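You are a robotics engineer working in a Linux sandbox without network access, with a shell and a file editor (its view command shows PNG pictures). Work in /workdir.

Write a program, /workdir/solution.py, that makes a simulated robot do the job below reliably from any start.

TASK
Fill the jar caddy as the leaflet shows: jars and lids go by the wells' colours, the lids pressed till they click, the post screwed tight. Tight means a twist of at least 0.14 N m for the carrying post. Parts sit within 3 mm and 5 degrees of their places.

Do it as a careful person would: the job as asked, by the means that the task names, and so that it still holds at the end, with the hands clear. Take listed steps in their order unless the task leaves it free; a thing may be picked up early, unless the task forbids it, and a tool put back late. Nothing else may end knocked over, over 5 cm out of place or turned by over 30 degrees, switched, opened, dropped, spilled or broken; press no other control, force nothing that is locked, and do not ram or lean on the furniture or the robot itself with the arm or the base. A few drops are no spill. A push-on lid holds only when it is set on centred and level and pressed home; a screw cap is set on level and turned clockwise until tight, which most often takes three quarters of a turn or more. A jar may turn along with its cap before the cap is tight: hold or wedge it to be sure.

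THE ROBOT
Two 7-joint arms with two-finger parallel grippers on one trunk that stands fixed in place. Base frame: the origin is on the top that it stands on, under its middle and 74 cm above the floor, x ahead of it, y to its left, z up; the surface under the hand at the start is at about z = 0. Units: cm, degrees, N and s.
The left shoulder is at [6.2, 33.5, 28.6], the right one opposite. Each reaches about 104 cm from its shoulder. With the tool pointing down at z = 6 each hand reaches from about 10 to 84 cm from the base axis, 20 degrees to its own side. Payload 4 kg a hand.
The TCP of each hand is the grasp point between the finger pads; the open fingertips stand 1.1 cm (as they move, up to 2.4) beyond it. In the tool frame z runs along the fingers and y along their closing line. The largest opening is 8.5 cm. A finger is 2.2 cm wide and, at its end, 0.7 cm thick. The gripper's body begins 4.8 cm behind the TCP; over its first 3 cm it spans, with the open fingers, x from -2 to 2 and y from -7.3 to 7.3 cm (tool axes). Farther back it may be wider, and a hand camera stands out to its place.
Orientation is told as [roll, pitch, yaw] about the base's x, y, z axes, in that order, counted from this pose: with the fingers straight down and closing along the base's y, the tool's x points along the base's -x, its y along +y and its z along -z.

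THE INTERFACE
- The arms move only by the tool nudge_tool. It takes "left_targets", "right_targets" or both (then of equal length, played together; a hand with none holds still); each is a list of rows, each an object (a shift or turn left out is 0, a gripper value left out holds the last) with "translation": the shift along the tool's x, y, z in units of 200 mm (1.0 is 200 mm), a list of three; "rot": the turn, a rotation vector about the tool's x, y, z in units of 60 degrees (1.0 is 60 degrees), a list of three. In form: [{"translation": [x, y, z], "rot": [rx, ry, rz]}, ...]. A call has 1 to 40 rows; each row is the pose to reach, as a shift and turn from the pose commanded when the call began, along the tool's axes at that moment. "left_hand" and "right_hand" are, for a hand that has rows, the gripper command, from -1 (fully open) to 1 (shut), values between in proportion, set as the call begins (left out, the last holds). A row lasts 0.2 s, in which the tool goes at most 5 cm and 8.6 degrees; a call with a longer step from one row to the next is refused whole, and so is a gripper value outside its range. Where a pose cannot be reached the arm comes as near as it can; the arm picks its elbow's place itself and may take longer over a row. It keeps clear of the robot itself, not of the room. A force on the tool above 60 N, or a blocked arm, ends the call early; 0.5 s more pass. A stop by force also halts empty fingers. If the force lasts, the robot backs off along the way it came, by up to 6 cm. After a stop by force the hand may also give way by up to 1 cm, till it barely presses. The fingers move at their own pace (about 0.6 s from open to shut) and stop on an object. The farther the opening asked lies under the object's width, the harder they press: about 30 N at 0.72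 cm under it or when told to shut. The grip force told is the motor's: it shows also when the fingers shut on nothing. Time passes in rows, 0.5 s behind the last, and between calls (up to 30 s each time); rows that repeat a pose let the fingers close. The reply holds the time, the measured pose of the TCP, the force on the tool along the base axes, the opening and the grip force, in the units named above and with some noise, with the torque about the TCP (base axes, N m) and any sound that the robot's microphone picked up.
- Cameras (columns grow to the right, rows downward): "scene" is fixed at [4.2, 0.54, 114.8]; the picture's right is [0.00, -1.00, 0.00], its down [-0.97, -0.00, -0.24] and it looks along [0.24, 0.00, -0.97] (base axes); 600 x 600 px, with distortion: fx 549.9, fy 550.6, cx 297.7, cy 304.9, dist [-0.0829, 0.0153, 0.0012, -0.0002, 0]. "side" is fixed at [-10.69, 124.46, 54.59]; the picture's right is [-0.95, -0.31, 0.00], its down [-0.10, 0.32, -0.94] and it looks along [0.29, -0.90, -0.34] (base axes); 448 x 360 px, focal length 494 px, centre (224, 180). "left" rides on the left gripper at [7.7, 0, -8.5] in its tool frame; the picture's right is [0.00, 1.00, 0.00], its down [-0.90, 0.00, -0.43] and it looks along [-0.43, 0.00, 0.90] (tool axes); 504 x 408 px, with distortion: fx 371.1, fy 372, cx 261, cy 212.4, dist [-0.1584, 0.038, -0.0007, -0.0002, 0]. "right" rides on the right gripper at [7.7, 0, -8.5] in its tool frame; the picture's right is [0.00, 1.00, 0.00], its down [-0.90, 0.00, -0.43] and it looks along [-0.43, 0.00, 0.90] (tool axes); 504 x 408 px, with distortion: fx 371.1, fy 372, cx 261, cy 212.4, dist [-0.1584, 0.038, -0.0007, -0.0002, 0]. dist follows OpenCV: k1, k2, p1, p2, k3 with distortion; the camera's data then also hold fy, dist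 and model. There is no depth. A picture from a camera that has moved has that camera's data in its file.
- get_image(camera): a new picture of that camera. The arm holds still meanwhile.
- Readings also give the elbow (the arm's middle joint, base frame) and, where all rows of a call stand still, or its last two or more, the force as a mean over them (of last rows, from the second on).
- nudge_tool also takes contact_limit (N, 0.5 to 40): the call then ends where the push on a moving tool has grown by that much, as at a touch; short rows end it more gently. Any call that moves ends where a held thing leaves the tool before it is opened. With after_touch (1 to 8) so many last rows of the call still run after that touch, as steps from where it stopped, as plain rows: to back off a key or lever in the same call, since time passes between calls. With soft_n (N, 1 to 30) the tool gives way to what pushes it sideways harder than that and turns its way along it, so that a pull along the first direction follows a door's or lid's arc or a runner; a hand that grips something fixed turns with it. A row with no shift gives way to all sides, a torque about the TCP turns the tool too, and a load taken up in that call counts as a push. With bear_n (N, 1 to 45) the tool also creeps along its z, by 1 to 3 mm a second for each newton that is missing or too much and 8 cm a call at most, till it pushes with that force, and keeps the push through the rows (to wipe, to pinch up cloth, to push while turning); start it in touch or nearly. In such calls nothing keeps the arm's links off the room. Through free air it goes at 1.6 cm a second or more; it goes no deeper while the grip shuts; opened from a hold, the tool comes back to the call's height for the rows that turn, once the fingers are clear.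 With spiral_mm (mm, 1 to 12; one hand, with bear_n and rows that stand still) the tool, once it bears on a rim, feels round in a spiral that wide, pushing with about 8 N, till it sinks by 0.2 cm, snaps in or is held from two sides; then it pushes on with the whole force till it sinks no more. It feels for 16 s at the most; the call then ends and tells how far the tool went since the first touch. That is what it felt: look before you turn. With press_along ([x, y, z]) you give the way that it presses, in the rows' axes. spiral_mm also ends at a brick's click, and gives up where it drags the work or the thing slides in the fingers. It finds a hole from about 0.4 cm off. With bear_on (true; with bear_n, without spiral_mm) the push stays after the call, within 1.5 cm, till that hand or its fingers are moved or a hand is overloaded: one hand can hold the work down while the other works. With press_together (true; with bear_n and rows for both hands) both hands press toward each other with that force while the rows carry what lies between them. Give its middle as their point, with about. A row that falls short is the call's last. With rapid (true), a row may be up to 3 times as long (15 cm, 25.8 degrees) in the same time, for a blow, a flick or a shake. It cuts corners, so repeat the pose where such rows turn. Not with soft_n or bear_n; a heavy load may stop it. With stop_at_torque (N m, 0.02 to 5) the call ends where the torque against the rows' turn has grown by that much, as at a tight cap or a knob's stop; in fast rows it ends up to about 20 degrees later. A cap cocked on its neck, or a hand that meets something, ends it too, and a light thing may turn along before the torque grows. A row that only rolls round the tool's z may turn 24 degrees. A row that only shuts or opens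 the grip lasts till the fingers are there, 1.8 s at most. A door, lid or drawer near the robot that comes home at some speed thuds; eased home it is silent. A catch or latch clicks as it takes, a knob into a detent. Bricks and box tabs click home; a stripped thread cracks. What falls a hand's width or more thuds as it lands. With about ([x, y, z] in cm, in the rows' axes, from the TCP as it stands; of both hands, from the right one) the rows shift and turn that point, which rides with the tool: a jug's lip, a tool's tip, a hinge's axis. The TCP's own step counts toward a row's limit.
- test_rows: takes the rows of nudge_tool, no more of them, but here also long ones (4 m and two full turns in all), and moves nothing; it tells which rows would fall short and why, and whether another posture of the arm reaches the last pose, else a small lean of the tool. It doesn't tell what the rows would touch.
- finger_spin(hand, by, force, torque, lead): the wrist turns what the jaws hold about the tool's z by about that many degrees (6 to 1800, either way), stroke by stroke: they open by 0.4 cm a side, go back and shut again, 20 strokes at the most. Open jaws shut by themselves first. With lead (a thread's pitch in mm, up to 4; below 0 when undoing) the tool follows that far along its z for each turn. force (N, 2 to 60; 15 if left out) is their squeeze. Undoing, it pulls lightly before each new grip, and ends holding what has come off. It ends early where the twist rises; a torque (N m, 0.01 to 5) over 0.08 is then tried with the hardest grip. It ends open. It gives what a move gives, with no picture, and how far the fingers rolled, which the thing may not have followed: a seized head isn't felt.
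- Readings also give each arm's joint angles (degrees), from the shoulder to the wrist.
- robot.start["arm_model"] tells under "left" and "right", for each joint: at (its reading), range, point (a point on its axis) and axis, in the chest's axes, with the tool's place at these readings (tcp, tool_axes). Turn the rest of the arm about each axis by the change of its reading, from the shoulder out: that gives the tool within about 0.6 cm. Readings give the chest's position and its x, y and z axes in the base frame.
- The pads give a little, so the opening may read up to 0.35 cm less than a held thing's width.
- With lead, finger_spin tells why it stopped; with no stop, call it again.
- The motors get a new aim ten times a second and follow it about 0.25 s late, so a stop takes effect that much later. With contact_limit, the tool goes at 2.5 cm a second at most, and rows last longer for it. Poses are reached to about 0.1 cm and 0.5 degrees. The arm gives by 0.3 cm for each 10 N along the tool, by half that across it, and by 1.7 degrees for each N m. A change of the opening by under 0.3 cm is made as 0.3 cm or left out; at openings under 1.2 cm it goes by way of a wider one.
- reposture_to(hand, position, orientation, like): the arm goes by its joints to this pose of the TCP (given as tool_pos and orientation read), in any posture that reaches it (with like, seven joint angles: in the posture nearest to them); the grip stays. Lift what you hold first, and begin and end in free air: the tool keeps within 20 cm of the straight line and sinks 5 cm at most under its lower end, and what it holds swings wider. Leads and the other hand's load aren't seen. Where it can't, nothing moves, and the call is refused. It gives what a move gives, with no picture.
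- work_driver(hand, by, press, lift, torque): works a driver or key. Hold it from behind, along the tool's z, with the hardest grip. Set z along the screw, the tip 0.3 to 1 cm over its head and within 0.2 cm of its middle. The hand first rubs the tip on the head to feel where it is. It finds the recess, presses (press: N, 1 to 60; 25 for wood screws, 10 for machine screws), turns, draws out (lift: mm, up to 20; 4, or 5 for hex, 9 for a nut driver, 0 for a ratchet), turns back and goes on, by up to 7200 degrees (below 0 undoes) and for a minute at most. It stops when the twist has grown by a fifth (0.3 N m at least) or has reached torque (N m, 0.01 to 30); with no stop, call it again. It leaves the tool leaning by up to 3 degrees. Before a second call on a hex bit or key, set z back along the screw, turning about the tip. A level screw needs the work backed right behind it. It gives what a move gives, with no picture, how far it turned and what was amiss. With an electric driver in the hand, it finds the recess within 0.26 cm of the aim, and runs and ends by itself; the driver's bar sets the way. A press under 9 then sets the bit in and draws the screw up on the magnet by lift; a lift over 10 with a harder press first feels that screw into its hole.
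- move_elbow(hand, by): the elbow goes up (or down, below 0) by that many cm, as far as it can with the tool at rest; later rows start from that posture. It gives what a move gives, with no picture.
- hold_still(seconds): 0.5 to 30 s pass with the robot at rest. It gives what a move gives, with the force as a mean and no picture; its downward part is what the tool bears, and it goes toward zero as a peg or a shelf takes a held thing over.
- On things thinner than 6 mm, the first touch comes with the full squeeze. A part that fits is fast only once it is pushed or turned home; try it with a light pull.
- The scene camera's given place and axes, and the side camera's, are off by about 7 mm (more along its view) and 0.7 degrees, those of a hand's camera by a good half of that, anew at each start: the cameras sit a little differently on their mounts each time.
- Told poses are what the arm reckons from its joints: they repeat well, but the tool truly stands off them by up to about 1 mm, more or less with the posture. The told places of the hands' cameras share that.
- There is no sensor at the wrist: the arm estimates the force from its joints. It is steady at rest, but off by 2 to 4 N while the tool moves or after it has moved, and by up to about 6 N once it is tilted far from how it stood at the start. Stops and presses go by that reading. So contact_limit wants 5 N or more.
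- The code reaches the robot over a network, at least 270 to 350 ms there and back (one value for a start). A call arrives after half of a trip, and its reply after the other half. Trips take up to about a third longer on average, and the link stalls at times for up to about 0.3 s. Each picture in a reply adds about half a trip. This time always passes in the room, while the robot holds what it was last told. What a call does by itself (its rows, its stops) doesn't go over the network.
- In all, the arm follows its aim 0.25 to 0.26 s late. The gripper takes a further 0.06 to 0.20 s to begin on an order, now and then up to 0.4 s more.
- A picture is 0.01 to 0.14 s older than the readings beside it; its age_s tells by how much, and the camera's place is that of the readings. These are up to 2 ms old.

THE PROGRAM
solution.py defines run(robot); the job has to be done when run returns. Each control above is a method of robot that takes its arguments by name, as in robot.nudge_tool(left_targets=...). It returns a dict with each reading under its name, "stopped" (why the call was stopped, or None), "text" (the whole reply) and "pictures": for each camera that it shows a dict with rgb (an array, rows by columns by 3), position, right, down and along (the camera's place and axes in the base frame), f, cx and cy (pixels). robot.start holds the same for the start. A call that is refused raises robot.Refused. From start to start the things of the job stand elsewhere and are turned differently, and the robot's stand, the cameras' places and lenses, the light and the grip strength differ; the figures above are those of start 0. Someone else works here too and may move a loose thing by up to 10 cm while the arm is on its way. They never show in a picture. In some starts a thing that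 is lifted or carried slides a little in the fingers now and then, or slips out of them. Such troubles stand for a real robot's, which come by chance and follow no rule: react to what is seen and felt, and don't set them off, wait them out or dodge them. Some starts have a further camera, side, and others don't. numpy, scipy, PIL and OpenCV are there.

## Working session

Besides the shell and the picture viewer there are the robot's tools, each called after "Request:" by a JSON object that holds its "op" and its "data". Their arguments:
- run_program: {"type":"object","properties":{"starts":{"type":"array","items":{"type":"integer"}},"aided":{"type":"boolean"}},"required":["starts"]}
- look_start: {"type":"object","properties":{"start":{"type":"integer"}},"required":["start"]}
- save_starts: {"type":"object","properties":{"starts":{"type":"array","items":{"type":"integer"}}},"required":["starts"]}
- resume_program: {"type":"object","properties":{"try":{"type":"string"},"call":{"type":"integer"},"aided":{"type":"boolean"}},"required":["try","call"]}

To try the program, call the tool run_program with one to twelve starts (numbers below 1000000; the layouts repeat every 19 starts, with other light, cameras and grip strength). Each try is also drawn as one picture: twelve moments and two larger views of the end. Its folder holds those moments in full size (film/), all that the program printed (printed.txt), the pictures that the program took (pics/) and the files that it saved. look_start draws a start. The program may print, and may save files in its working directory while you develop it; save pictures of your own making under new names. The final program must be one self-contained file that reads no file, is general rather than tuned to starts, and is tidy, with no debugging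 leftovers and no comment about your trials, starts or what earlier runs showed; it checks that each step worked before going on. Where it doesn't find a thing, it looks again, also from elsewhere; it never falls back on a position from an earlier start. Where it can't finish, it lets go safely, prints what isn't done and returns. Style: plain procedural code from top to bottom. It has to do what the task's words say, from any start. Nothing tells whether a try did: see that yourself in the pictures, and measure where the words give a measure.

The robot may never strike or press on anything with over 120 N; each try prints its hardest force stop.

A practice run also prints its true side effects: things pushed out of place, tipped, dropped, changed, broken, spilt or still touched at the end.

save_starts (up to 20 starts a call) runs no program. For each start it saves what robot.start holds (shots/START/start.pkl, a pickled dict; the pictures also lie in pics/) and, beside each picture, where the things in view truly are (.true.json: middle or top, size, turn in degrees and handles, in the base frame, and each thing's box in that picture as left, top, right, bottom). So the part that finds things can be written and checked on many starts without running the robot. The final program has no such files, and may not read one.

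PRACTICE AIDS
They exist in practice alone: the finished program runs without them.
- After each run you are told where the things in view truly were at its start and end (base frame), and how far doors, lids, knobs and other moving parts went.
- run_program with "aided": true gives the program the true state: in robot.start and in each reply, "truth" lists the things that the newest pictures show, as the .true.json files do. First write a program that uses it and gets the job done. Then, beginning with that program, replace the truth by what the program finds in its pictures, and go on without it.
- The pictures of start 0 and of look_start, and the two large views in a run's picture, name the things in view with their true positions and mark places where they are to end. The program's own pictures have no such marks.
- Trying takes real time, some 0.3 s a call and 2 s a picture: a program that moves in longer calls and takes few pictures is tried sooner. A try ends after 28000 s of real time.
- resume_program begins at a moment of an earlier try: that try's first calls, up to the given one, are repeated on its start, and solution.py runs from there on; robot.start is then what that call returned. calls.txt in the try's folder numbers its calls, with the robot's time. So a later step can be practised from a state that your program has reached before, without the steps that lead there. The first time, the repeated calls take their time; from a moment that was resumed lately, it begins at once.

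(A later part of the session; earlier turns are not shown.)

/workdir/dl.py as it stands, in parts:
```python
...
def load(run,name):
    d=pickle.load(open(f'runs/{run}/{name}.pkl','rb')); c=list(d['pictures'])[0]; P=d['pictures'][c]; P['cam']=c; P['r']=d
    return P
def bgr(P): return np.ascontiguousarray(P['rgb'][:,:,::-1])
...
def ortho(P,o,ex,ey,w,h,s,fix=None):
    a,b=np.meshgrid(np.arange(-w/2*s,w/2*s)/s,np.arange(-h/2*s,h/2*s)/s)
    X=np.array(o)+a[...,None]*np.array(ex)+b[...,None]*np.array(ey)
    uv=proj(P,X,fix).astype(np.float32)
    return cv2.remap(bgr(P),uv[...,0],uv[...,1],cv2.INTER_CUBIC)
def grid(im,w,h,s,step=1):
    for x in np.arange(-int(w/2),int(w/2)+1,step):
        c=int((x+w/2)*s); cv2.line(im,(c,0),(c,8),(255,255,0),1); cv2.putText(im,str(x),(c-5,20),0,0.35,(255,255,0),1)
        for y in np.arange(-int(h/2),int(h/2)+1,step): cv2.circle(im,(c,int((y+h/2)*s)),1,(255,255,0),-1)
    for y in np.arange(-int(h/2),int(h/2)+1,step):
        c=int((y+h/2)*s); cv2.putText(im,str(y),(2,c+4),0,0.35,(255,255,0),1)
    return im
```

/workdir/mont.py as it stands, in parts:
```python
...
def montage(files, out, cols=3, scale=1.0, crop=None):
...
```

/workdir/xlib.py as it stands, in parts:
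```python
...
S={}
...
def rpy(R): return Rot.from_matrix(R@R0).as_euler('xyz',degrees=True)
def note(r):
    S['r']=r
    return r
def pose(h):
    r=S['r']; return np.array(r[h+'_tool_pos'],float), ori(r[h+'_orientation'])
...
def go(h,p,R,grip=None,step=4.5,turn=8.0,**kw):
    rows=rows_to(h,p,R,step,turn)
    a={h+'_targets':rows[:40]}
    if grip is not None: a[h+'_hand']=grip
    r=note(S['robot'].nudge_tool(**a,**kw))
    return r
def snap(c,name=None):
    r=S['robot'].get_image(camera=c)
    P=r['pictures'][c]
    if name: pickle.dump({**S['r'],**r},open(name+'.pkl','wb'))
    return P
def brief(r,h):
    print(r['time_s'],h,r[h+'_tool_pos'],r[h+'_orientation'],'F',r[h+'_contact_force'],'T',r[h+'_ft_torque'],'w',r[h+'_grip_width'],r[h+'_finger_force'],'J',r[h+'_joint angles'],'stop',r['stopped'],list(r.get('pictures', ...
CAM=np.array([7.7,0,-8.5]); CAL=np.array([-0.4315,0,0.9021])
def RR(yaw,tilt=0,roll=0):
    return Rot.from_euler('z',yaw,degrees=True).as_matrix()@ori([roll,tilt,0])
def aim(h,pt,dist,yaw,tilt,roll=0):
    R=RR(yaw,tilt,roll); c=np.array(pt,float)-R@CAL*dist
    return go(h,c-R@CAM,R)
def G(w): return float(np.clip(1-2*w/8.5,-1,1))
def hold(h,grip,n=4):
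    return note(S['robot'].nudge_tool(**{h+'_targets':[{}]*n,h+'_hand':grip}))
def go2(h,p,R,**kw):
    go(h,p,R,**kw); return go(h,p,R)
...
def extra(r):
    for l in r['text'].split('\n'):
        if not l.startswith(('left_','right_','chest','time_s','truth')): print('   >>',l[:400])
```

View /workdir/v/m.png

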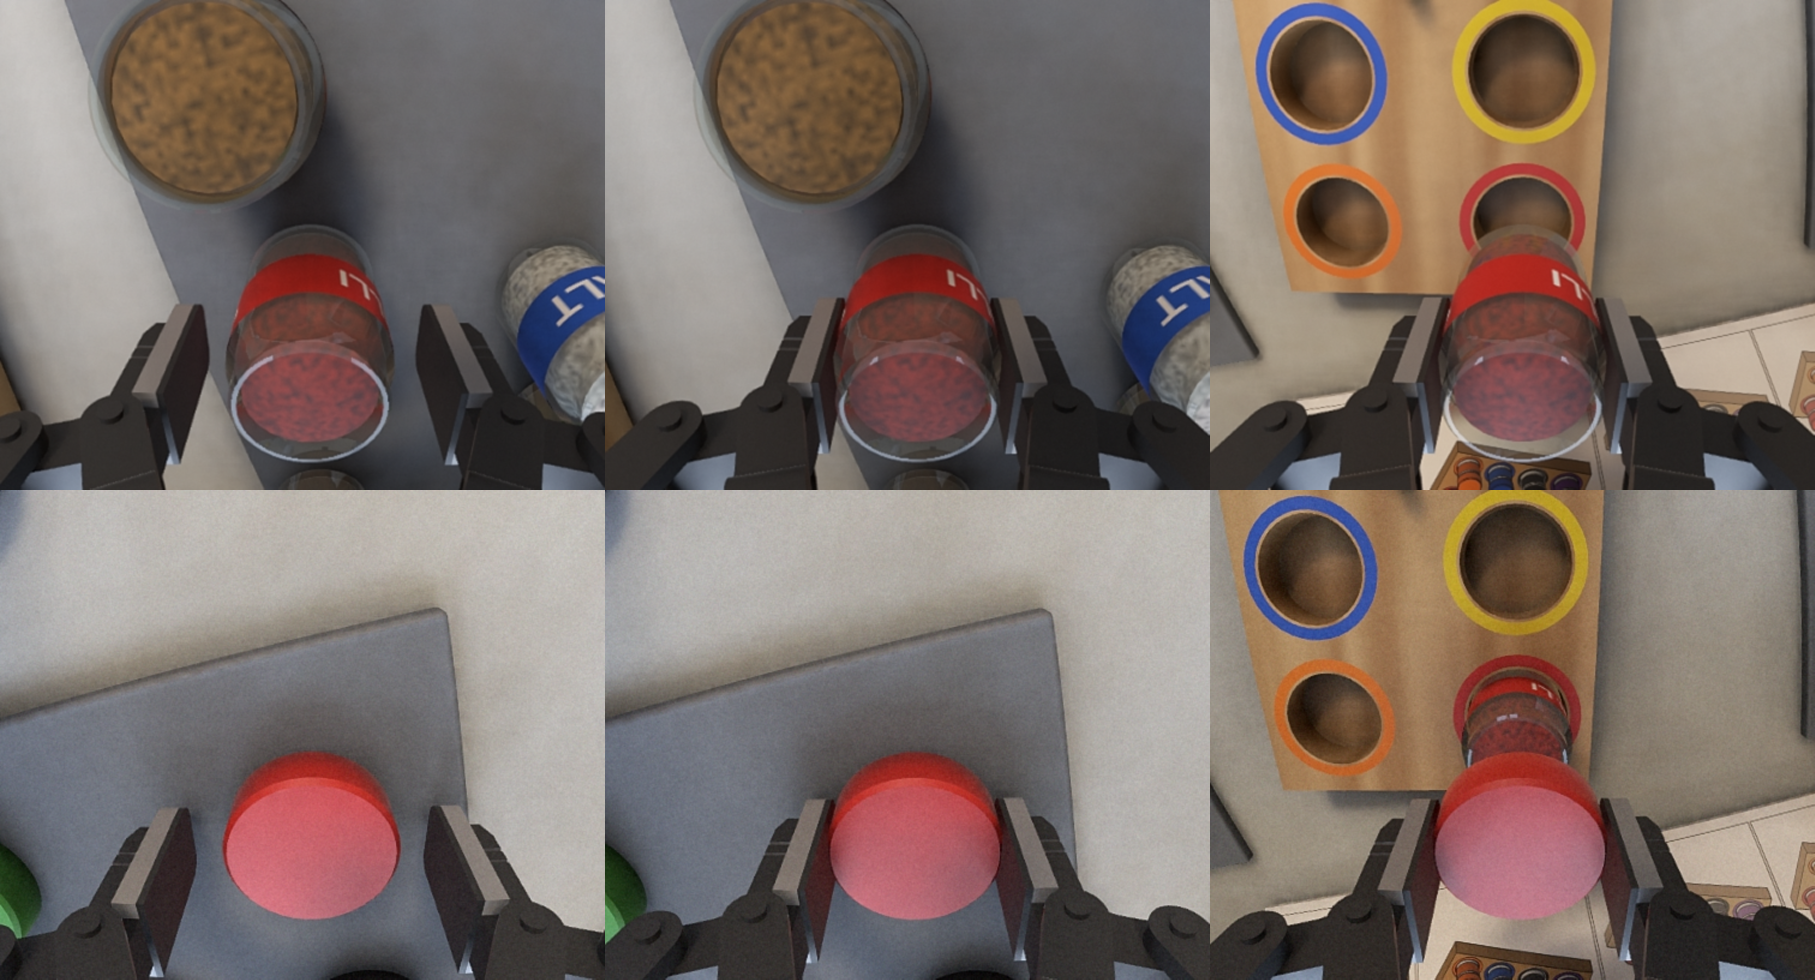

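```bash
cd /workdir; cat >> xlib.py <<'E'
SG={'left':np.array([-1,1,1,1,1,1,1]),'right':np.array([1,1,-1,1,-1,1,-1])}
SH={'left':np.array([6,33,28.58]),'right':np.array([6,-33,28.58])}
def ik(h,p,R,psi=0):
    W=np.array(p)-30.95*R[:,2]-SH[h]; d=np.linalg.norm(W); e=W/d; L1,L2=42.08,31.44
    a=(L1*L1-L2*L2+d*d)/(2*d); b=np.sqrt(max(L1*L1-a*a,1e-3))
    side=np.cross([0,0,1],e); side/=np.linalg.norm(side); up=np.cross(e,side)
    E=a*e+b*(np.cos(np.radians(psi))*up+np.sin(np.radians(psi))*side)
    u=E/np.linalg.norm(E); f=(W-E)/np.linalg.norm(W-E); n=np.cross(u,f); n/=np.linalg.norm(n)
    q=np.zeros(7)
    q[:3]=Rot.from_matrix(np.array([np.cross(n,u),n,u]).T).as_euler('ZYZ',degrees=True)
    if abs(q[2])>90: q[:3]=[q[0]+180,-q[1],q[2]+180]
    q[3]=np.degrees(np.arccos(u@f))
    q[4:]=Rot.from_matrix(np.array([np.cross(n,f),n,f])@R@np.diag([-1,-1,1])).as_euler('ZYZ',degrees=True)
    return np.round((q*SG[h]+180)%360-180,1)
def rep(h,p,R,psi=0):
    q=ik(h,p,R,psi); t=time.time()
    r=note(S['robot'].reposture_to(hand=h,position=[float(x) for x in p],orientation=[float(x) for x in rpy(R)],like=[float(x) for x in q])); print('rep',q,round(time.time()-t,1)); brief(r,h); extra(r); return r
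E
python3 - <<'E'
import os; os.chdir('/workdir')
from xlib import *
print(ik('left',[36.63, 8.57, 33.12],RR(0)),ik('right',[37.6,1.5,27.01],RR(0)))
for p,R in [([50.5,-39.3,3],RR(-36.7,45)),([50.5,-39.3,3],RR(-36.7,0)),([18,-10,3],RR(90,0)),([18,-10,3],RR(90,45)),([18,-10,3],RR(150,45)),([18,-10,3],RR(180,45)),([18,-10,3],RR(0,45))]+[([34.9,-2.3,9],RR(y,-45)) for y in range(0,360,30)]:
    print(p,rpy(R).round(),ik('right',p,R))
E
cat xlib.py > solution.py; cat >> solution.py <<'E'
def d(a): return np.array([np.cos(np.radians(a)),np.sin(np.radians(a)),0])
def run(robot):
    S['robot']=robot; note(robot.start)
    rep('left',[35,45,30],RR(90))
    h='right'
    a=d(-36.7); s=np.array([45.91,-35.91,0]); g=s+6.5*a
    rep(h,g+[0,0,14],RR(-36.7)); snap(h,'p0')
    go2(h,g+[0,0,7],RR(-36.7),grip=G(3.5)); snap(h,'p1')
    r=go2(h,g+[0,0,3.35],RR(-36.7)); brief(r,h)
    r=hold(h,1); brief(r,h); snap(h,'p2')
    go(h,g+[0,0,14],RR(-36.7)); snap(h,'p3')
    g=np.array([18,-10,0.])
    rep(h,g+[0,0,14],RR(-30)); snap(h,'p4')
    go(h,g+[0,0,4],RR(-30))
    r=go(h,g+[0,0,2.8],RR(-30),contact_limit=6); brief(r,h)
    r=hold(h,G(3.5)); go(h,g+[0,0,12],RR(-30)); snap(h,'p5')
    aim(h,g+[0,0,1.5],20,-30,25); snap(h,'p6')
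    aim(h,g+[0,0,1.5],20,-100,0); snap(h,'p7')
E
```

```text
[ 38.6  11.3   0.   89.2   0.   79.4 141.4] [ 47.5  23.4   0.   83.6   0.   72.9 132.5]
[50.5, -39.3, 3] [  0.  45. -37.] [-17.3  69.7   0.   56.  -13.7  97.5 164.2]
[50.5, -39.3, 3] [  0.   0. -37.] [ -8.1  41.2   0.  105.6   0.   33.2 151.4]
[18, -10, 3] [ 0.  0. 90.] [  62.4   30.     0.   141.     0.     8.9 -152.4]
[18, -10, 3] [-0. 45. 90.] [  75.    53.4    0.   102.8   11.3   68.2 -173.6]
[18, -10, 3] [  0.  45. 150.] [ 101.6   49.     0.   125.7   44.8   48.6 -174.7]
[18, -10, 3] [  0.  45. 180.] [113.3  50.3   0.  143.2  80.7  41.2 161. ]
[18, -10, 3] [ 0. 45.  0.] [ 34.2  50.8   0.  113.8 -27.8  58.3 169.9]
[34.9, -2.3, 9] [  0. -45.   0.] [ 77.1  37.8   0.  131.8  92.3  43.6  14.8]
[34.9, -2.3, 9] [  0. -45.  30.] [ 63.3  37.1   0.  148.9 149.6  50.   -4.2]
[34.9, -2.3, 9] [  0. -45.  60.] [  33.2   37.3    0.   150.1 -156.    51.6    4.2]
[34.9, -2.3, 9] [  0. -45.  90.] [ 17.   37.5   0.  134.1 -98.4  43.1 -11.9]
[34.9, -2.3, 9] [  0. -45. 120.] [ 16.4  42.7   0.  112.9 -57.2  54.9 -29.4]
[34.9, -2.3, 9] [  0. -45. 150.] [ 22.4  50.1   0.   91.6 -35.8  73.3 -30.9]
[34.9, -2.3, 9] [  0. -45. 180.] [ 31.2  57.3   0.   73.1 -21.5  90.1 -23.2]
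[34.9, -2.3, 9] [   0.  -45. -150.] [ 41.   62.2   0.   61.3  -7.9 100.9  -9.4]
[34.9, -2.3, 9] [   0.  -45. -120.] [ 51.3  62.5   0.   60.6   6.3 101.5   7.5]
[34.9, -2.3, 9] [  0. -45. -90.] [61.2 58.1  0.  71.3 19.9 91.7 21.9]
[34.9, -2.3, 9] [  0. -45. -60.] [70.1 51.   0.  89.3 34.  75.4 30.3]
[34.9, -2.3, 9] [  0. -45. -30.] [ 76.6  43.5   0.  110.4  54.   56.9  30.3]
```

Request:
{"op": "run_program", "data": {"starts": [0]}}

```text
start 0: the program ran to its end; ended at 34 s after 23 calls; force stops 0; side effects: none; picture: runs/006_start0/film.png
truly, at the start (base frame, cm): jar caddy middle [34.9, -2.3, 2.3], turned -14.0 degrees; caper jar middle [40.4, 33.8, 3.8], turned 103.0 degrees; pistachio jar middle [43.2, 27.6, 3.8], turned -102.0 degrees; lemon zest jar middle [26.2, 46.5, 2.1], turned -8.0 degrees; chilli jar middle [34.7, 19.0, 3.8], turned -171.0 degrees; garlic jar middle [17.0, 27.5, 3.0], turned 83.0 degrees; pepper jar middle [46.2, 16.8, 3.8], turned -90.0 degrees; salt jar middle [37.0, 27.2, 3.8], turned -90.0 degrees; cumin jar middle [28.0, 18.7, 3.8], turned -90.0 degrees; teal lid middle [40.1, -44.1, 1.6], turned -22.0 degrees; green lid middle [28.0, -35.3, 1.6], turned -71.0 degrees; yellow lid middle [47.3, -33.0, 1.6], turned -115.0 degrees; red lid middle [28.0, -23.7, 1.6], turned 90.0 degrees; purple lid middle [43.6, -21.7, 1.6], turned 108.0 degrees; black lid middle [37.0, -23.7, 1.6], turned 90.0 degrees; blue lid middle [15.9, -30.3, 0.8], turned -5.0 degrees
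truly, at the end (base frame, cm): jar caddy middle [34.9, -2.3, 2.3], turned -14.0 degrees; caper jar middle [40.4, 33.8, 3.8], turned 103.0 degrees; pistachio jar middle [43.2, 27.6, 3.8], turned -102.0 degrees; lemon zest jar middle [26.2, 46.5, 2.1], turned -8.0 degrees; chilli jar middle [34.7, 19.0, 3.8], turned -171.0 degrees; garlic jar middle [17.0, 27.5, 3.0], turned 83.0 degrees; pepper jar middle [46.2, 16.8, 3.8], turned -90.0 degrees; salt jar middle [37.0, 27.2, 3.8], turned -90.0 degrees; cumin jar middle [28.0, 18.7, 3.8], turned -90.0 degrees; teal lid middle [40.1, -44.1, 1.6], turned -22.0 degrees; green lid middle [28.0, -35.3, 1.6], turned -71.0 degrees; yellow lid middle [47.3, -33.0, 1.6], turned -115.0 degrees; red lid middle [28.0, -23.7, 1.6], turned 90.0 degrees; purple lid middle [43.6, -21.7, 1.6], turned 108.0 degrees; black lid middle [37.0, -23.7, 1.6], turned 90.0 degrees; blue lid middle [15.9, -30.3, 0.8], turned -5.0 degrees
rep [-22.5   2.   -0.  105.9   0.   72.1 112.5] 1.7
2.9 left [35.01, 45.04, 29.97] [0.0, 0.1, 90.2] F [0.6, 1.6, 1.4] T [-0.13, 0.0, 0.12] w 8.51 0.0 J [-14.9, 1.9, 8.3, 106.1, -0.3, 72.0, 113.0] stop None []
rep [ -8.6  30.4   0.   98.9   0.   50.7 151.9] 2.6
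7.7 right [51.11, -39.81, 14.02] [0.0, 0.2, -36.4] F [0.4, 1.5, 1.0] T [-0.16, 0.21, -0.04] w 8.51 0.1 J [-9.7, 30.6, -1.3, 98.7, 0.7, 51.0, 151.7] stop None []
13.2 right [51.12, -39.8, 3.37] [-0.1, -0.2, -36.4] F [0.2, 0.2, 2.0] T [0.13, 0.09, -0.12] w 3.53 0.1 J [-8.8, 41.3, -0.3, 104.2, 0.6, 34.5, 151.6] stop None []
15.0 right [51.12, -39.81, 3.35] [-0.1, -0.1, -36.5] F [-0.5, 0.4, 3.4] T [0.11, -0.02, -0.13] w 1.15 29.9 J [-8.8, 41.3, -0.3, 104.2, 0.6, 34.5, 151.6] stop None []
rep [ 62.4   9.6   0.  133.4   0.   37.   87.6] 4.5
21.7 right [17.99, -9.95, 14.02] [-0.2, 0.2, -30.1] F [1.0, 0.7, 0.3] T [0.08, 0.27, -0.15] w 1.15 29.5 J [61.3, 9.8, -0.7, 133.2, -0.1, 37.2, 87.9] stop None []
25.0 right [18.03, -9.99, 3.24] [0.0, -0.6, -29.9] F [-0.3, -0.1, -0.5] T [0.1, 0.05, -0.1] w 1.15 29.4 J [63.0, 29.5, 0.2, 140.9, 2.8, 9.6, 84.5] stop stopped in row 1 (right hand): the force on the tool changed by as much as was asked; the commanded pose now lies on the row's line, as far along as the tool got []
```

```bash
cd /workdir; python3 - <<'E'
from dl import *; from mont import *
R='006_start0'; q=np.load('cal0.npy'); Rt=q[14:20]
def d(a): return np.array([np.cos(np.radians(a)),np.sin(np.radians(a)),0])
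montage([bgr(load(R,n)) for n in ['p1','p3','p5']],'v/m.png',3,1.2)
montage([grid(ortho(load(R,n),[18,-10,1.42],d(-30),d(-120),14,5,64,Rt),14,5,64) for n in ['p6','p7']],'v/m2.png',2,1)
im=[cv2.imread(f'v/{n}.png') for n in ['m','m2']]
W=max(i.shape[1] for i in im)
cv2.imwrite('v/m.png',np.vstack([np.pad(i,((0,0),(0,W-i.shape[1]),(0,0))) for i in im]))
E
cat runs/006_start0/calls.txt | tail -4
```

```text
20 30.3 s nudge_tool
21 30.6 s get_image
22 33.7 s nudge_tool
23 34.0 s get_image
```

View /workdir/v/m.png

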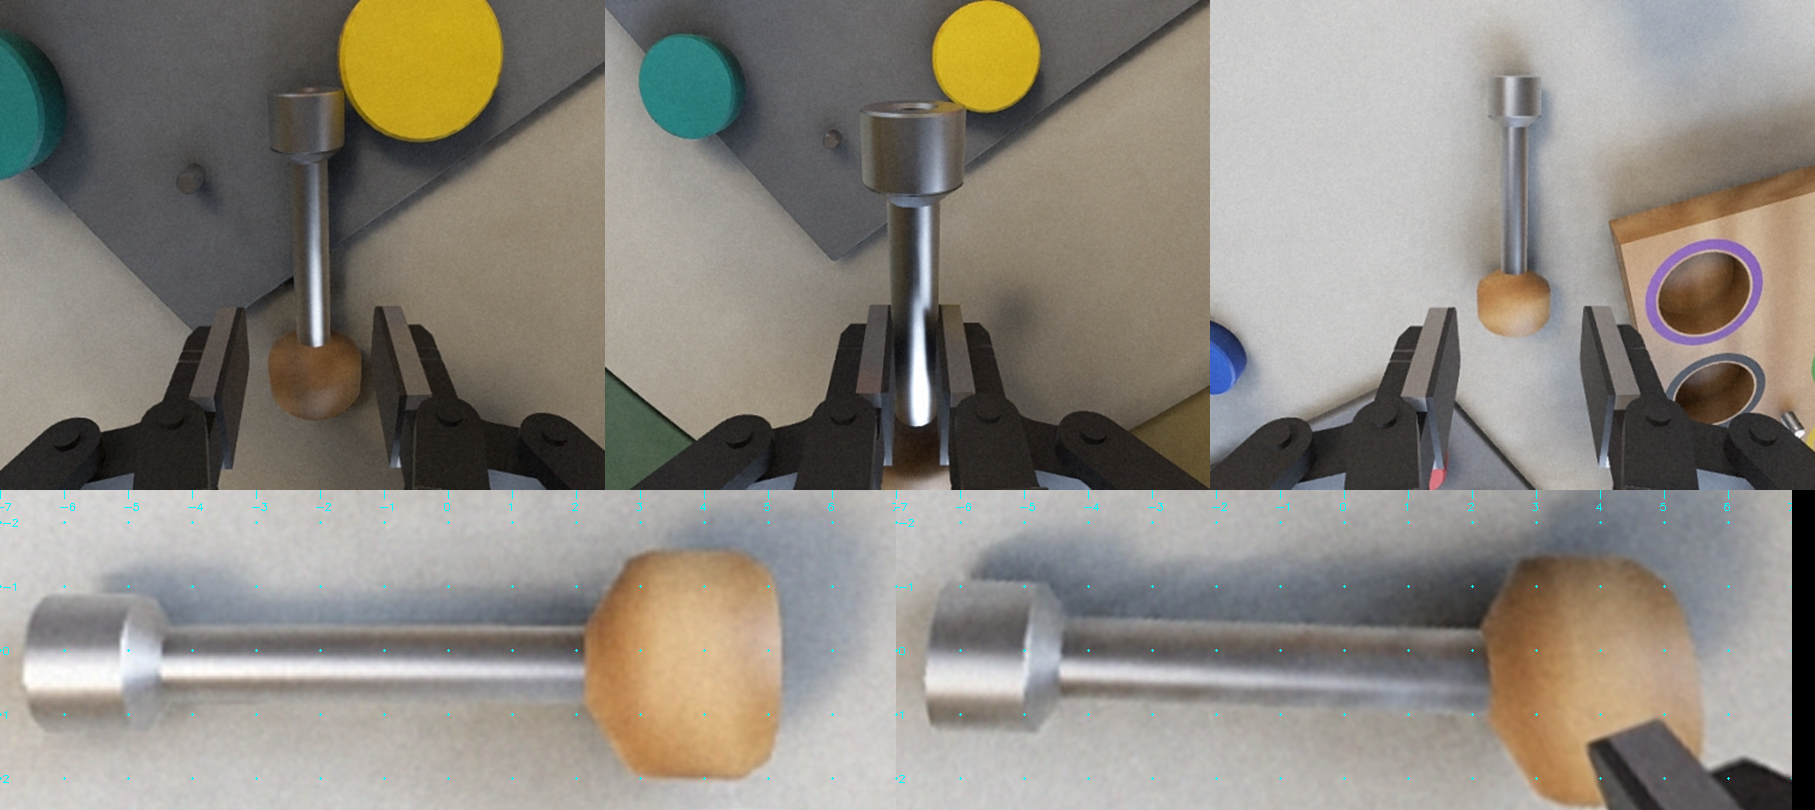

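```bash
cd /workdir; cat xlib.py > solution.py; cat >> solution.py <<'E'
def d(a): return np.array([np.cos(np.radians(a)),np.sin(np.radians(a)),0])
def run(robot):
    S['robot']=robot; note(robot.nudge_tool(right_targets=[{}]))
    h='right'
    a=d(-30)*np.cos(0.063)+[0,0,np.sin(0.063)]; g=np.array([12.28,-6.9,1.1])+5.0*a
    R=RR(-30,41.4); z=R[:,2]
    rep(h,g-z*12,R)
    go2(h,g-z*5,R,grip=G(3))
    r=go2(h,g-z*1.75,R); brief(r,h); snap(h,'q0')
    r=hold(h,1); brief(r,h); snap(h,'q1')
    go(h,g+[0,0,14],R)
    R=RR(-100,-45); z=R[:,2]; st=np.array([34.87,-2.31,3.1])
    rep(h,st+[0,0,15]-z*1.75,R); snap(h,'q2')
    Rl=RR(-10+180,-35); c=st+[0,0,5]-Rl@CAL*20
    rep('left',c-Rl@CAM+[0,0,8],Rl); go('left',c-Rl@CAM,Rl)
    r=go2(h,st+[0,0,7]-z*1.75,R); brief(r,h); snap(h,'q3'); snap('left','q4')
E
```

```text
(no output)
```

Request:
{"op": "resume_program", "data": {"try": "006_start0", "call": 23}}

```text
start 0: the program crashed; ended at 61 s after 13 calls; force stops 0; side effects: pc post is still touched; picture: runs/007_start0/film.png
truly, at the start (base frame, cm): jar caddy middle [34.9, -2.3, 2.3], turned -14.0 degrees; caper jar middle [40.4, 33.8, 3.8], turned 103.0 degrees; pistachio jar middle [43.2, 27.6, 3.8], turned -102.0 degrees; lemon zest jar middle [26.2, 46.5, 2.1], turned -8.0 degrees; chilli jar middle [34.7, 19.0, 3.8], turned -171.0 degrees; garlic jar middle [17.0, 27.5, 3.0], turned 83.0 degrees; pepper jar middle [46.2, 16.8, 3.8], turned -90.0 degrees; salt jar middle [37.0, 27.2, 3.8], turned -90.0 degrees; cumin jar middle [28.0, 18.7, 3.8], turned -90.0 degrees; teal lid middle [40.1, -44.1, 1.6], turned -22.0 degrees; green lid middle [28.0, -35.3, 1.6], turned -71.0 degrees; yellow lid middle [47.3, -33.0, 1.6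], turned -115.0 degrees; red lid middle [28.0, -23.7, 1.6], turned 90.0 degrees; purple lid middle [43.6, -21.7, 1.6], turned 108.0 degrees; black lid middle [37.0, -23.7, 1.6], turned 90.0 degrees; blue lid middle [15.9, -30.3, 0.8], turned -5.0 degrees
truly, at the end (base frame, cm): jar caddy middle [34.9, -2.3, 2.3], turned -14.0 degrees; caper jar middle [40.4, 33.8, 3.8], turned 103.0 degrees; pistachio jar middle [43.2, 27.6, 3.8], turned -102.0 degrees; lemon zest jar middle [26.2, 46.5, 2.1], turned -8.0 degrees; chilli jar middle [34.7, 19.0, 3.8], turned -171.0 degrees; garlic jar middle [17.0, 27.5, 3.0], turned 83.0 degrees; pepper jar middle [46.2, 16.8, 3.8], turned -90.0 degrees; salt jar middle [37.0, 27.2, 3.8], turned -90.0 degrees; cumin jar middle [28.0, 18.7, 3.8], turned -90.0 degrees; teal lid middle [40.1, -44.1, 1.6], turned -22.0 degrees; green lid middle [28.0, -35.3, 1.6], turned -71.0 degrees; yellow lid middle [47.3, -33.0, 1.6], turned -115.0 degrees; red lid middle [28.0, -23.7, 1.6], turned 90.0 degrees; purple lid middle [43.6, -21.7, 1.6], turned 108.0 degrees; black lid middle [37.0, -23.7, 1.6], turned 90.0 degrees; blue lid middle [15.9, -30.3, 0.8], turned -5.0 degrees
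rep [ 15.   35.7   0.  122.1 -33.1  58.8 161.8] 4.0
42.5 right [23.51, -13.39, 10.42] [-0.2, 41.5, -30.3] F [-1.3, 0.9, 1.2] T [-0.02, -0.13, -0.05] w 3.47 0.0 J [12.1, 36.0, -3.5, 121.9, -31.3, 57.9, 159.7] stop None []
46.8 right [17.66, -9.94, 2.7] [-0.3, 41.4, -30.2] F [-1.3, 0.6, 2.1] T [-0.08, -0.28, -0.04] w 2.95 0.0 J [7.1, 50.0, -22.2, 129.9, -32.2, 31.6, 156.1] stop None []
49.2 right [17.64, -9.94, 2.7] [-0.3, 41.4, -30.2] F [-1.4, 0.7, 2.6] T [-0.1, -0.31, 0.0] w 1.21 30.2 J [7.2, 50.0, -22.2, 130.0, -32.2, 31.6, 156.2] stop None []
rep [ 58.4  53.6   0.   59.6  16.  109.1  21. ] 7.0
60.1 right [35.12, -1.1, 19.34] [0.3, -44.7, -100.1] F [-0.8, -2.0, 0.4] T [0.47, -0.11, -0.16] w 1.21 29.4 J [58.3, 53.3, -0.1, 60.0, 16.2, 108.6, 21.0] stop None []
Traceback (most recent call last):
  File "solution.py", line 78, in run
    rep('left',c-Rl@CAM+[0,0,8],Rl); go('left',c-Rl@CAM,Rl)
    ~~~^^^^^^^^^^^^^^^^^^^^^^^^^^^^
  File "solution.py", line 63, in rep
    r=note(S['robot'].reposture_to(hand=h,position=[float(x) for x in p],orientation=[float(x) for x in rpy(R)],like=[float(x) for x in q])); print('rep',q,round(time.time()-t,1)); brief(r,h); extra(r); return r
           ~~~~~~~~~~~~~~~~~~~~~~~^^^^^^^^^^^^^^^^^^^^^^^^^^^^^^^^^^^^^^^^^^^^^^^^^^^^^^^^^^^^^^^^^^^^^^^^^^^^^^^^^^^^^^^^^^^^^^^^^^^^^^^^^
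Refused: it found no way there; nothing moved
```

```bash
cd /workdir; tail -4 runs/007_start0/calls.txt; cat xlib.py > solution.py; cat >> solution.py <<'E'
def run(robot):
    S['robot']=robot; note(robot.nudge_tool(right_targets=[{}]))
    h='right'
    R=RR(150,-45); z=R[:,2]; st=np.array([34.87,-2.31,3.1])
    rep(h,st+[0,0,15]-z*1.75,R); snap(h,'q2')
    Rl=RR(-120,-35); c=st+[0,0,5]-Rl@CAL*22
    rep('left',c-Rl@CAM+[0,0,8],Rl); go('left',c-Rl@CAM,Rl)
    r=go2(h,st+[0,0,7]-z*1.75,R); brief(r,h); snap(h,'q3'); snap('left','q4')
E
```

```text
32 49.5 s get_image
33 51.2 s nudge_tool
34 60.1 s reposture_to
35 60.4 s get_image
```

Request:
{"op": "resume_program", "data": {"try": "007_start0", "call": 35}}

```text
start 0: the program crashed; ended at 66 s after 4 calls; force stops 0; side effects: pc post is still touched; picture: runs/008_start0/film.png
truly, at the start (base frame, cm): jar caddy middle [34.9, -2.3, 2.3], turned -14.0 degrees; caper jar middle [40.4, 33.8, 3.8], turned 103.0 degrees; pistachio jar middle [43.2, 27.6, 3.8], turned -102.0 degrees; lemon zest jar middle [26.2, 46.5, 2.1], turned -8.0 degrees; chilli jar middle [34.7, 19.0, 3.8], turned -171.0 degrees; garlic jar middle [17.0, 27.5, 3.0], turned 83.0 degrees; pepper jar middle [46.2, 16.8, 3.8], turned -90.0 degrees; salt jar middle [37.0, 27.2, 3.8], turned -90.0 degrees; cumin jar middle [28.0, 18.7, 3.8], turned -90.0 degrees; teal lid middle [40.1, -44.1, 1.6], turned -22.0 degrees; green lid middle [28.0, -35.3, 1.6], turned -71.0 degrees; yellow lid middle [47.3, -33.0, 1.6], turned -115.0 degrees; red lid middle [28.0, -23.7, 1.6], turned 90.0 degrees; purple lid middle [43.6, -21.7, 1.6], turned 108.0 degrees; black lid middle [37.0, -23.7, 1.6], turned 90.0 degrees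; blue lid middle [15.9, -30.3, 0.8], turned -5.0 degrees
truly, at the end (base frame, cm): jar caddy middle [34.9, -2.3, 2.3], turned -14.0 degrees; caper jar middle [40.4, 33.8, 3.8], turned 103.0 degrees; pistachio jar middle [43.2, 27.6, 3.8], turned -102.0 degrees; lemon zest jar middle [26.2, 46.5, 2.1], turned -8.0 degrees; chilli jar middle [34.7, 19.0, 3.8], turned -171.0 degrees; garlic jar middle [17.0, 27.5, 3.0], turned 83.0 degrees; pepper jar middle [46.2, 16.8, 3.8], turned -90.0 degrees; salt jar middle [37.0, 27.2, 3.8], turned -90.0 degrees; cumin jar middle [28.0, 18.7, 3.8], turned -90.0 degrees; teal lid middle [40.1, -44.1, 1.6], turned -22.0 degrees; green lid middle [28.0, -35.3, 1.6], turned -71.0 degrees; yellow lid middle [47.3, -33.0, 1.6], turned -115.0 degrees; red lid middle [28.0, -23.7, 1.6], turned 90.0 degrees; purple lid middle [43.6, -21.7, 1.6], turned 108.0 degrees; black lid middle [37.0, -23.7, 1.6], turned 90.0 degrees; blue lid middle [15.9, -30.3, 0.8], turned -5.0 degrees
rep [ 21.4  40.9   0.   86.6 -33.7  85.4 -38.4] 3.3
65.5 right [35.95, -2.94, 19.41] [0.2, -44.9, 149.6] F [-1.0, 0.9, 0.0] T [-0.03, -0.19, 0.04] w 1.21 29.9 J [21.0, 40.8, -0.4, 86.6, -33.4, 85.3, -38.8] stop None []
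Traceback (most recent call last):
  File "solution.py", line 70, in run
    rep('left',c-Rl@CAM+[0,0,8],Rl); go('left',c-Rl@CAM,Rl)
    ~~~^^^^^^^^^^^^^^^^^^^^^^^^^^^^
  File "solution.py", line 63, in rep
    r=note(S['robot'].reposture_to(hand=h,position=[float(x) for x in p],orientation=[float(x) for x in rpy(R)],like=[float(x) for x in q])); print('rep',q,round(time.time()-t,1)); brief(r,h); extra(r); return r
           ~~~~~~~~~~~~~~~~~~~~~~~^^^^^^^^^^^^^^^^^^^^^^^^^^^^^^^^^^^^^^^^^^^^^^^^^^^^^^^^^^^^^^^^^^^^^^^^^^^^^^^^^^^^^^^^^^^^^^^^^^^^^^^^^
Refused: it found no way there; nothing moved
```

```bash
cd /workdir; python3 - <<'E'
from dl import *; from mont import *
from xlib import RR
R='008_start0'; q=np.load('cal0.npy'); Rt=q[14:20]; L=q[8:14]
def d(a): return np.array([np.cos(np.radians(a)),np.sin(np.radians(a)),0])
montage([bgr(load('007_start0','q1')),bgr(load(R,'q3')),bgr(load(R,'q4')),grid(ortho(load(R,'q4'),[34.87,-2.31,10],d(150),[0,0,-1],10,16,30,L),10,16,30)],'v/m.png',4,1)
E
tail -3 runs/008_start0/calls.txt
```

```text
36 61.5 s nudge_tool
37 65.5 s reposture_to
38 65.8 s get_imageTraceback (most recent call last):
  File "<stdin>", line 5, in <module>
  File "/workdir/dl.py", line 4, in load
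    d=pickle.load(open(f'runs/{run}/{name}.pkl','rb')); c=list(d['pictures'])[0]; P=d['pictures'][c]; P['cam']=c; P['r']=d
                  ~~~~^^^^^^^^^^^^^^^^^^^^^^^^^^^^^^^
FileNotFoundError: [Errno 2] No such file or directory: 'runs/008_start0/q3.pkl'
```

View /workdir/v/m.png

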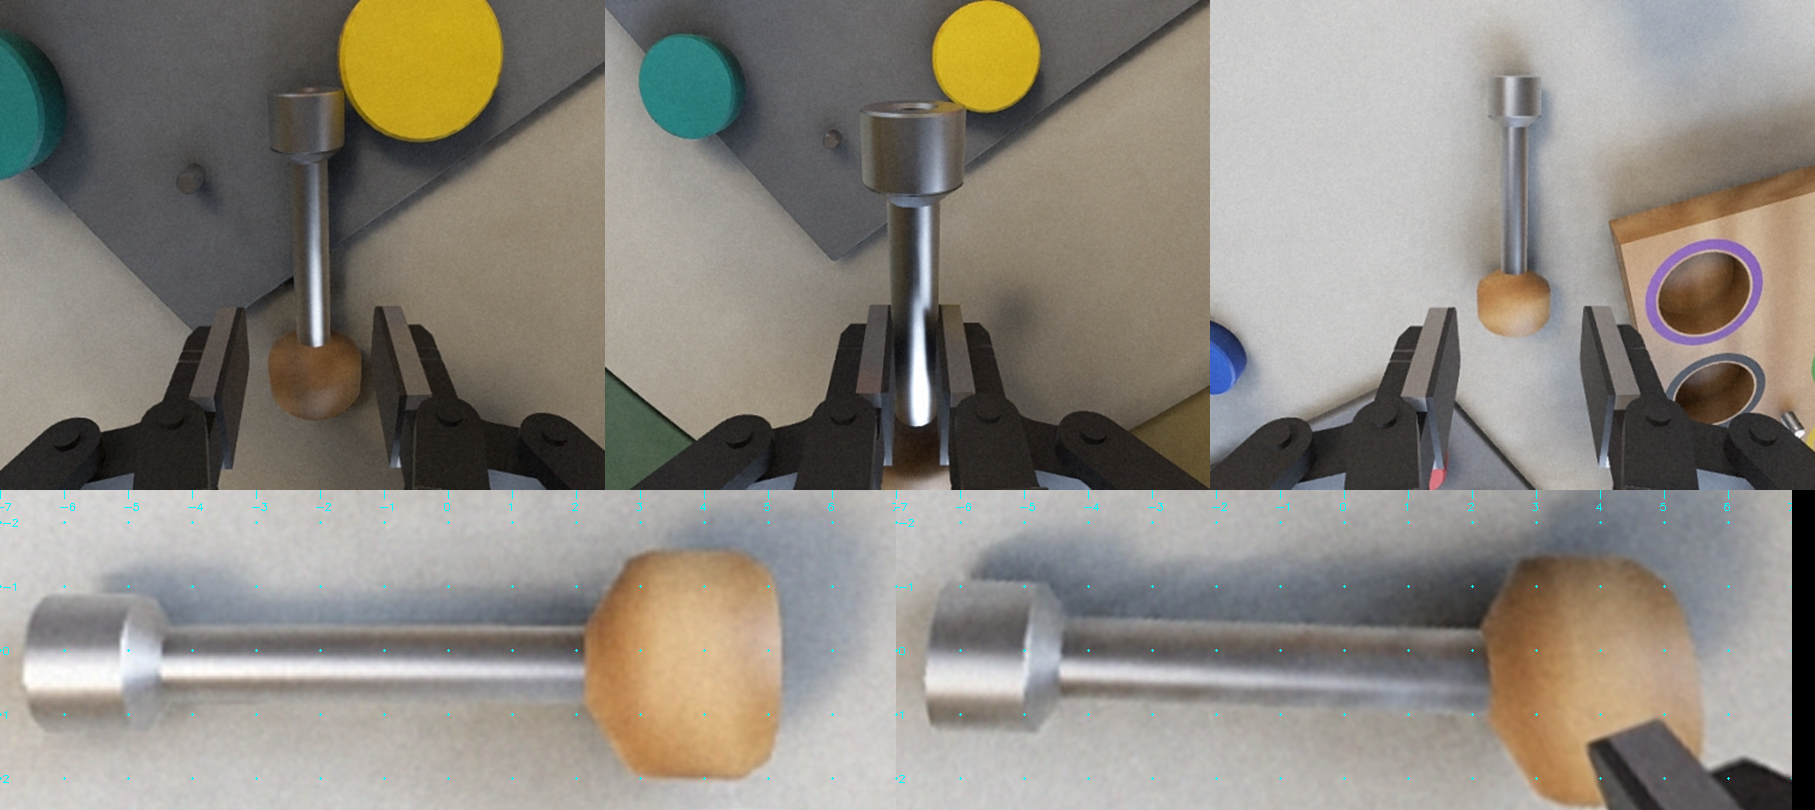

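```bash
cd /workdir; cat xlib.py > solution.py; cat >> solution.py <<'E'
def run(robot):
    S['robot']=robot; note(robot.nudge_tool(right_targets=[{}]))
    h='right'
    R=RR(150,-45); z=R[:,2]; st=np.array([34.87,-2.31,3.1])
    r=go2(h,st+[0,0,7.5]-z*1.75,R); brief(r,h); snap(h,'q3')
    Rl=RR(-120,-35); c=st+[0,0,5]-Rl@CAL*32
    try:
        rep('left',c-Rl@CAM+[0,5,3],Rl); r=go('left',c-Rl@CAM+[-2,-4,-3],Rl); brief(r,'left')
    except robot.Refused as e: print(e)
    snap('left','q4')
E
```

```text
(no output)
```

Request:
{"op": "resume_program", "data": {"try": "008_start0", "call": 38}}

```text
start 0: the program ran to its end; ended at 81 s after 7 calls; force stops 0; side effects: pc post is still touched; picture: runs/009_start0/film.png
truly, at the start (base frame, cm): jar caddy middle [34.9, -2.3, 2.3], turned -14.0 degrees; caper jar middle [40.4, 33.8, 3.8], turned 103.0 degrees; pistachio jar middle [43.2, 27.6, 3.8], turned -102.0 degrees; lemon zest jar middle [26.2, 46.5, 2.1], turned -8.0 degrees; chilli jar middle [34.7, 19.0, 3.8], turned -171.0 degrees; garlic jar middle [17.0, 27.5, 3.0], turned 83.0 degrees; pepper jar middle [46.2, 16.8, 3.8], turned -90.0 degrees; salt jar middle [37.0, 27.2, 3.8], turned -90.0 degrees; cumin jar middle [28.0, 18.7, 3.8], turned -90.0 degrees; teal lid middle [40.1, -44.1, 1.6], turned -22.0 degrees; green lid middle [28.0, -35.3, 1.6], turned -71.0 degrees; yellow lid middle [47.3, -33.0, 1.6], turned -115.0 degrees; red lid middle [28.0, -23.7, 1.6], turned 90.0 degrees; purple lid middle [43.6, -21.7, 1.6], turned 108.0 degrees; black lid middle [37.0, -23.7, 1.6], turned 90.0 degrees; blue lid middle [15.9, -30.3, 0.8], turned -5.0 degrees
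truly, at the end (base frame, cm): jar caddy middle [34.9, -2.3, 2.3], turned -14.0 degrees; caper jar middle [40.4, 33.8, 3.8], turned 103.0 degrees; pistachio jar middle [43.2, 27.6, 3.8], turned -102.0 degrees; lemon zest jar middle [26.2, 46.5, 2.1], turned -8.0 degrees; chilli jar middle [34.7, 19.0, 3.8], turned -171.0 degrees; garlic jar middle [17.0, 27.5, 3.0], turned 83.0 degrees; pepper jar middle [46.2, 16.8, 3.8], turned -90.0 degrees; salt jar middle [37.0, 27.2, 3.8], turned -90.0 degrees; cumin jar middle [28.0, 18.7, 3.8], turned -90.0 degrees; teal lid middle [40.1, -44.1, 1.6], turned -22.0 degrees; green lid middle [28.0, -35.3, 1.6], turned -71.0 degrees; yellow lid middle [47.3, -33.0, 1.6], turned -115.0 degrees; red lid middle [28.0, -23.7, 1.6], turned 90.0 degrees; purple lid middle [43.6, -21.7, 1.6], turned 108.0 degrees; black lid middle [37.0, -23.7, 1.6], turned 90.0 degrees; blue lid middle [15.9, -30.3, 0.8], turned -5.0 degrees
69.1 right [35.94, -2.87, 11.79] [0.3, -44.8, 150.3] F [-1.4, 0.8, 1.3] T [0.05, -0.3, -0.11] w 1.21 30.0 J [21.1, 48.0, -0.7, 89.1, -33.6, 77.3, -33.4] stop None []
rep [  0.6  27.2   0.   94.2 -30.6  79.3 -49.2] 9.3
78.6 left [43.25, 17.12, 24.27] [0.4, -35.1, -120.3] F [2.5, 2.3, 1.3] T [-0.22, 0.01, 0.14] w 8.51 0.1 J [0.8, 27.1, 0.6, 94.3, -30.9, 79.4, -48.4] stop None []
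80.0 left [41.14, 8.17, 18.25] [-0.6, -34.8, -119.8] F [1.5, 2.8, 0.9] T [-0.27, -0.05, 0.12] w 8.51 0.0 J [10.3, 31.2, -2.6, 100.6, -35.3, 65.0, -52.7] stop None []
```

```bash
cd /workdir; python3 - <<'E'
from dl import *; from mont import *
from xlib import RR
R='009_start0'; q=np.load('cal0.npy'); Rt=q[14:20]; L=q[8:14]
def d(a): return np.array([np.cos(np.radians(a)),np.sin(np.radians(a)),0])
montage([bgr(load('007_start0','q1')),bgr(load(R,'q3')),bgr(load(R,'q4')),grid(ortho(load(R,'q4'),[34.87,-2.31,10],d(150),[0,0,-1],10,16,30,L),10,16,30)],'v/m.png',4,1)
E
tail -3 runs/009_start0/calls.txt
```

```text
43 78.6 s reposture_to
44 80.0 s nudge_tool
45 80.3 s get_image
```

View /workdir/v/m.png

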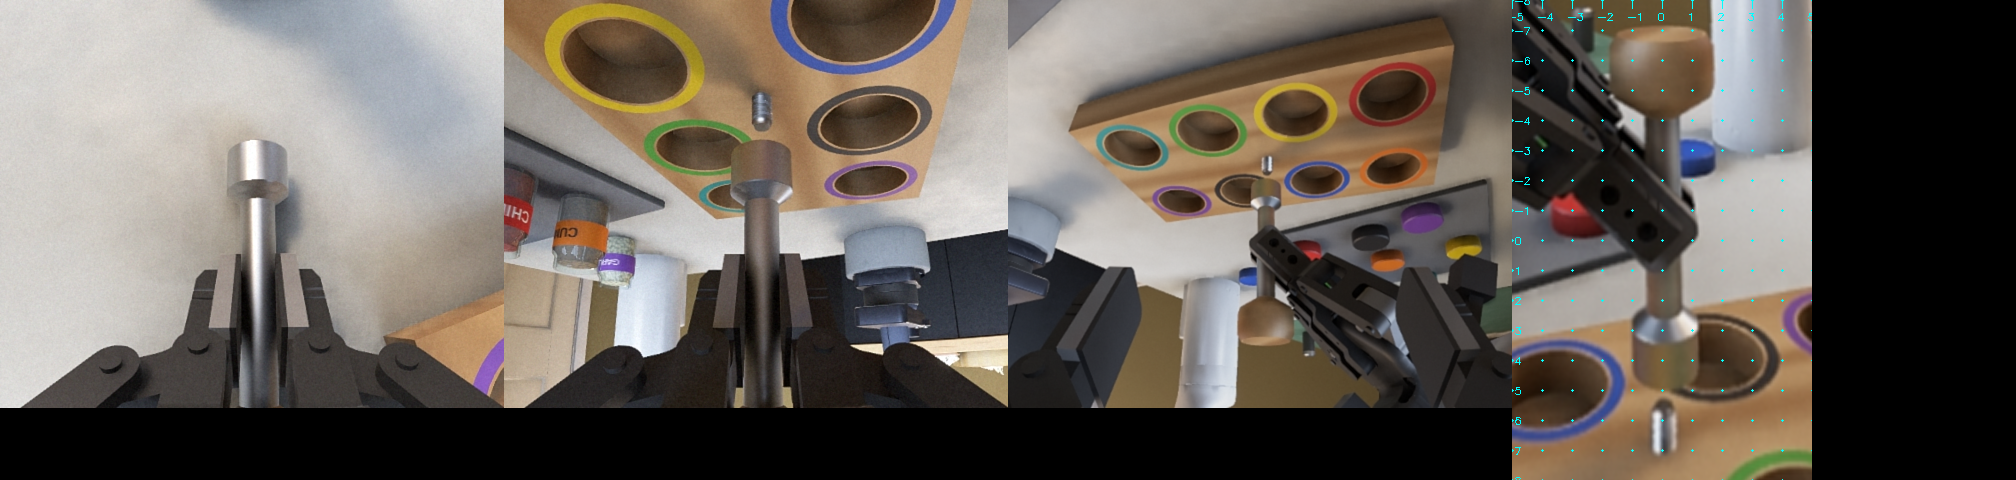

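```bash
cd /workdir; cat xlib.py > solution.py; cat >> solution.py <<'E'
def run(robot):
    S['robot']=robot; note(robot.nudge_tool(right_targets=[{}]))
    h='right'
    R=RR(150,-45); z=R[:,2]; st=np.array([34.87,-2.31,3.1])
    r=go(h,st+[0,0,4.5]-z*1.75,R,contact_limit=6,step=0.2); brief(r,h); snap('left','r0')
    r=note(robot.nudge_tool(right_targets=[{}]*4,bear_n=8,press_along=[float(x) for x in R.T@[0,0,-1]])); brief(r,h); extra(r); snap('left','r1')
    r=hold(h,G(3)); brief(r,h); snap('left','r2')
    p,_=pose(h); go(h,p-z*7,R); go(h,p-z*7+[0,0,10],R,grip=G(6)); snap('left','r3')
    rep(h,st+[0,0,20],RR(-100)); snap(h,'r4')
    go2(h,st+[0,0,11.5],RR(-100)); r=hold(h,1); brief(r,h); snap('left','r5')
    for i in range(3):
        t=time.time(); r=note(robot.finger_spin(hand=h,by=1800,force=20,torque=0.25,lead=1.25)); brief(r,h); extra(r); print(time.time()-t); snap('left','s%d'%i)
E
```

```text
(no output)
```

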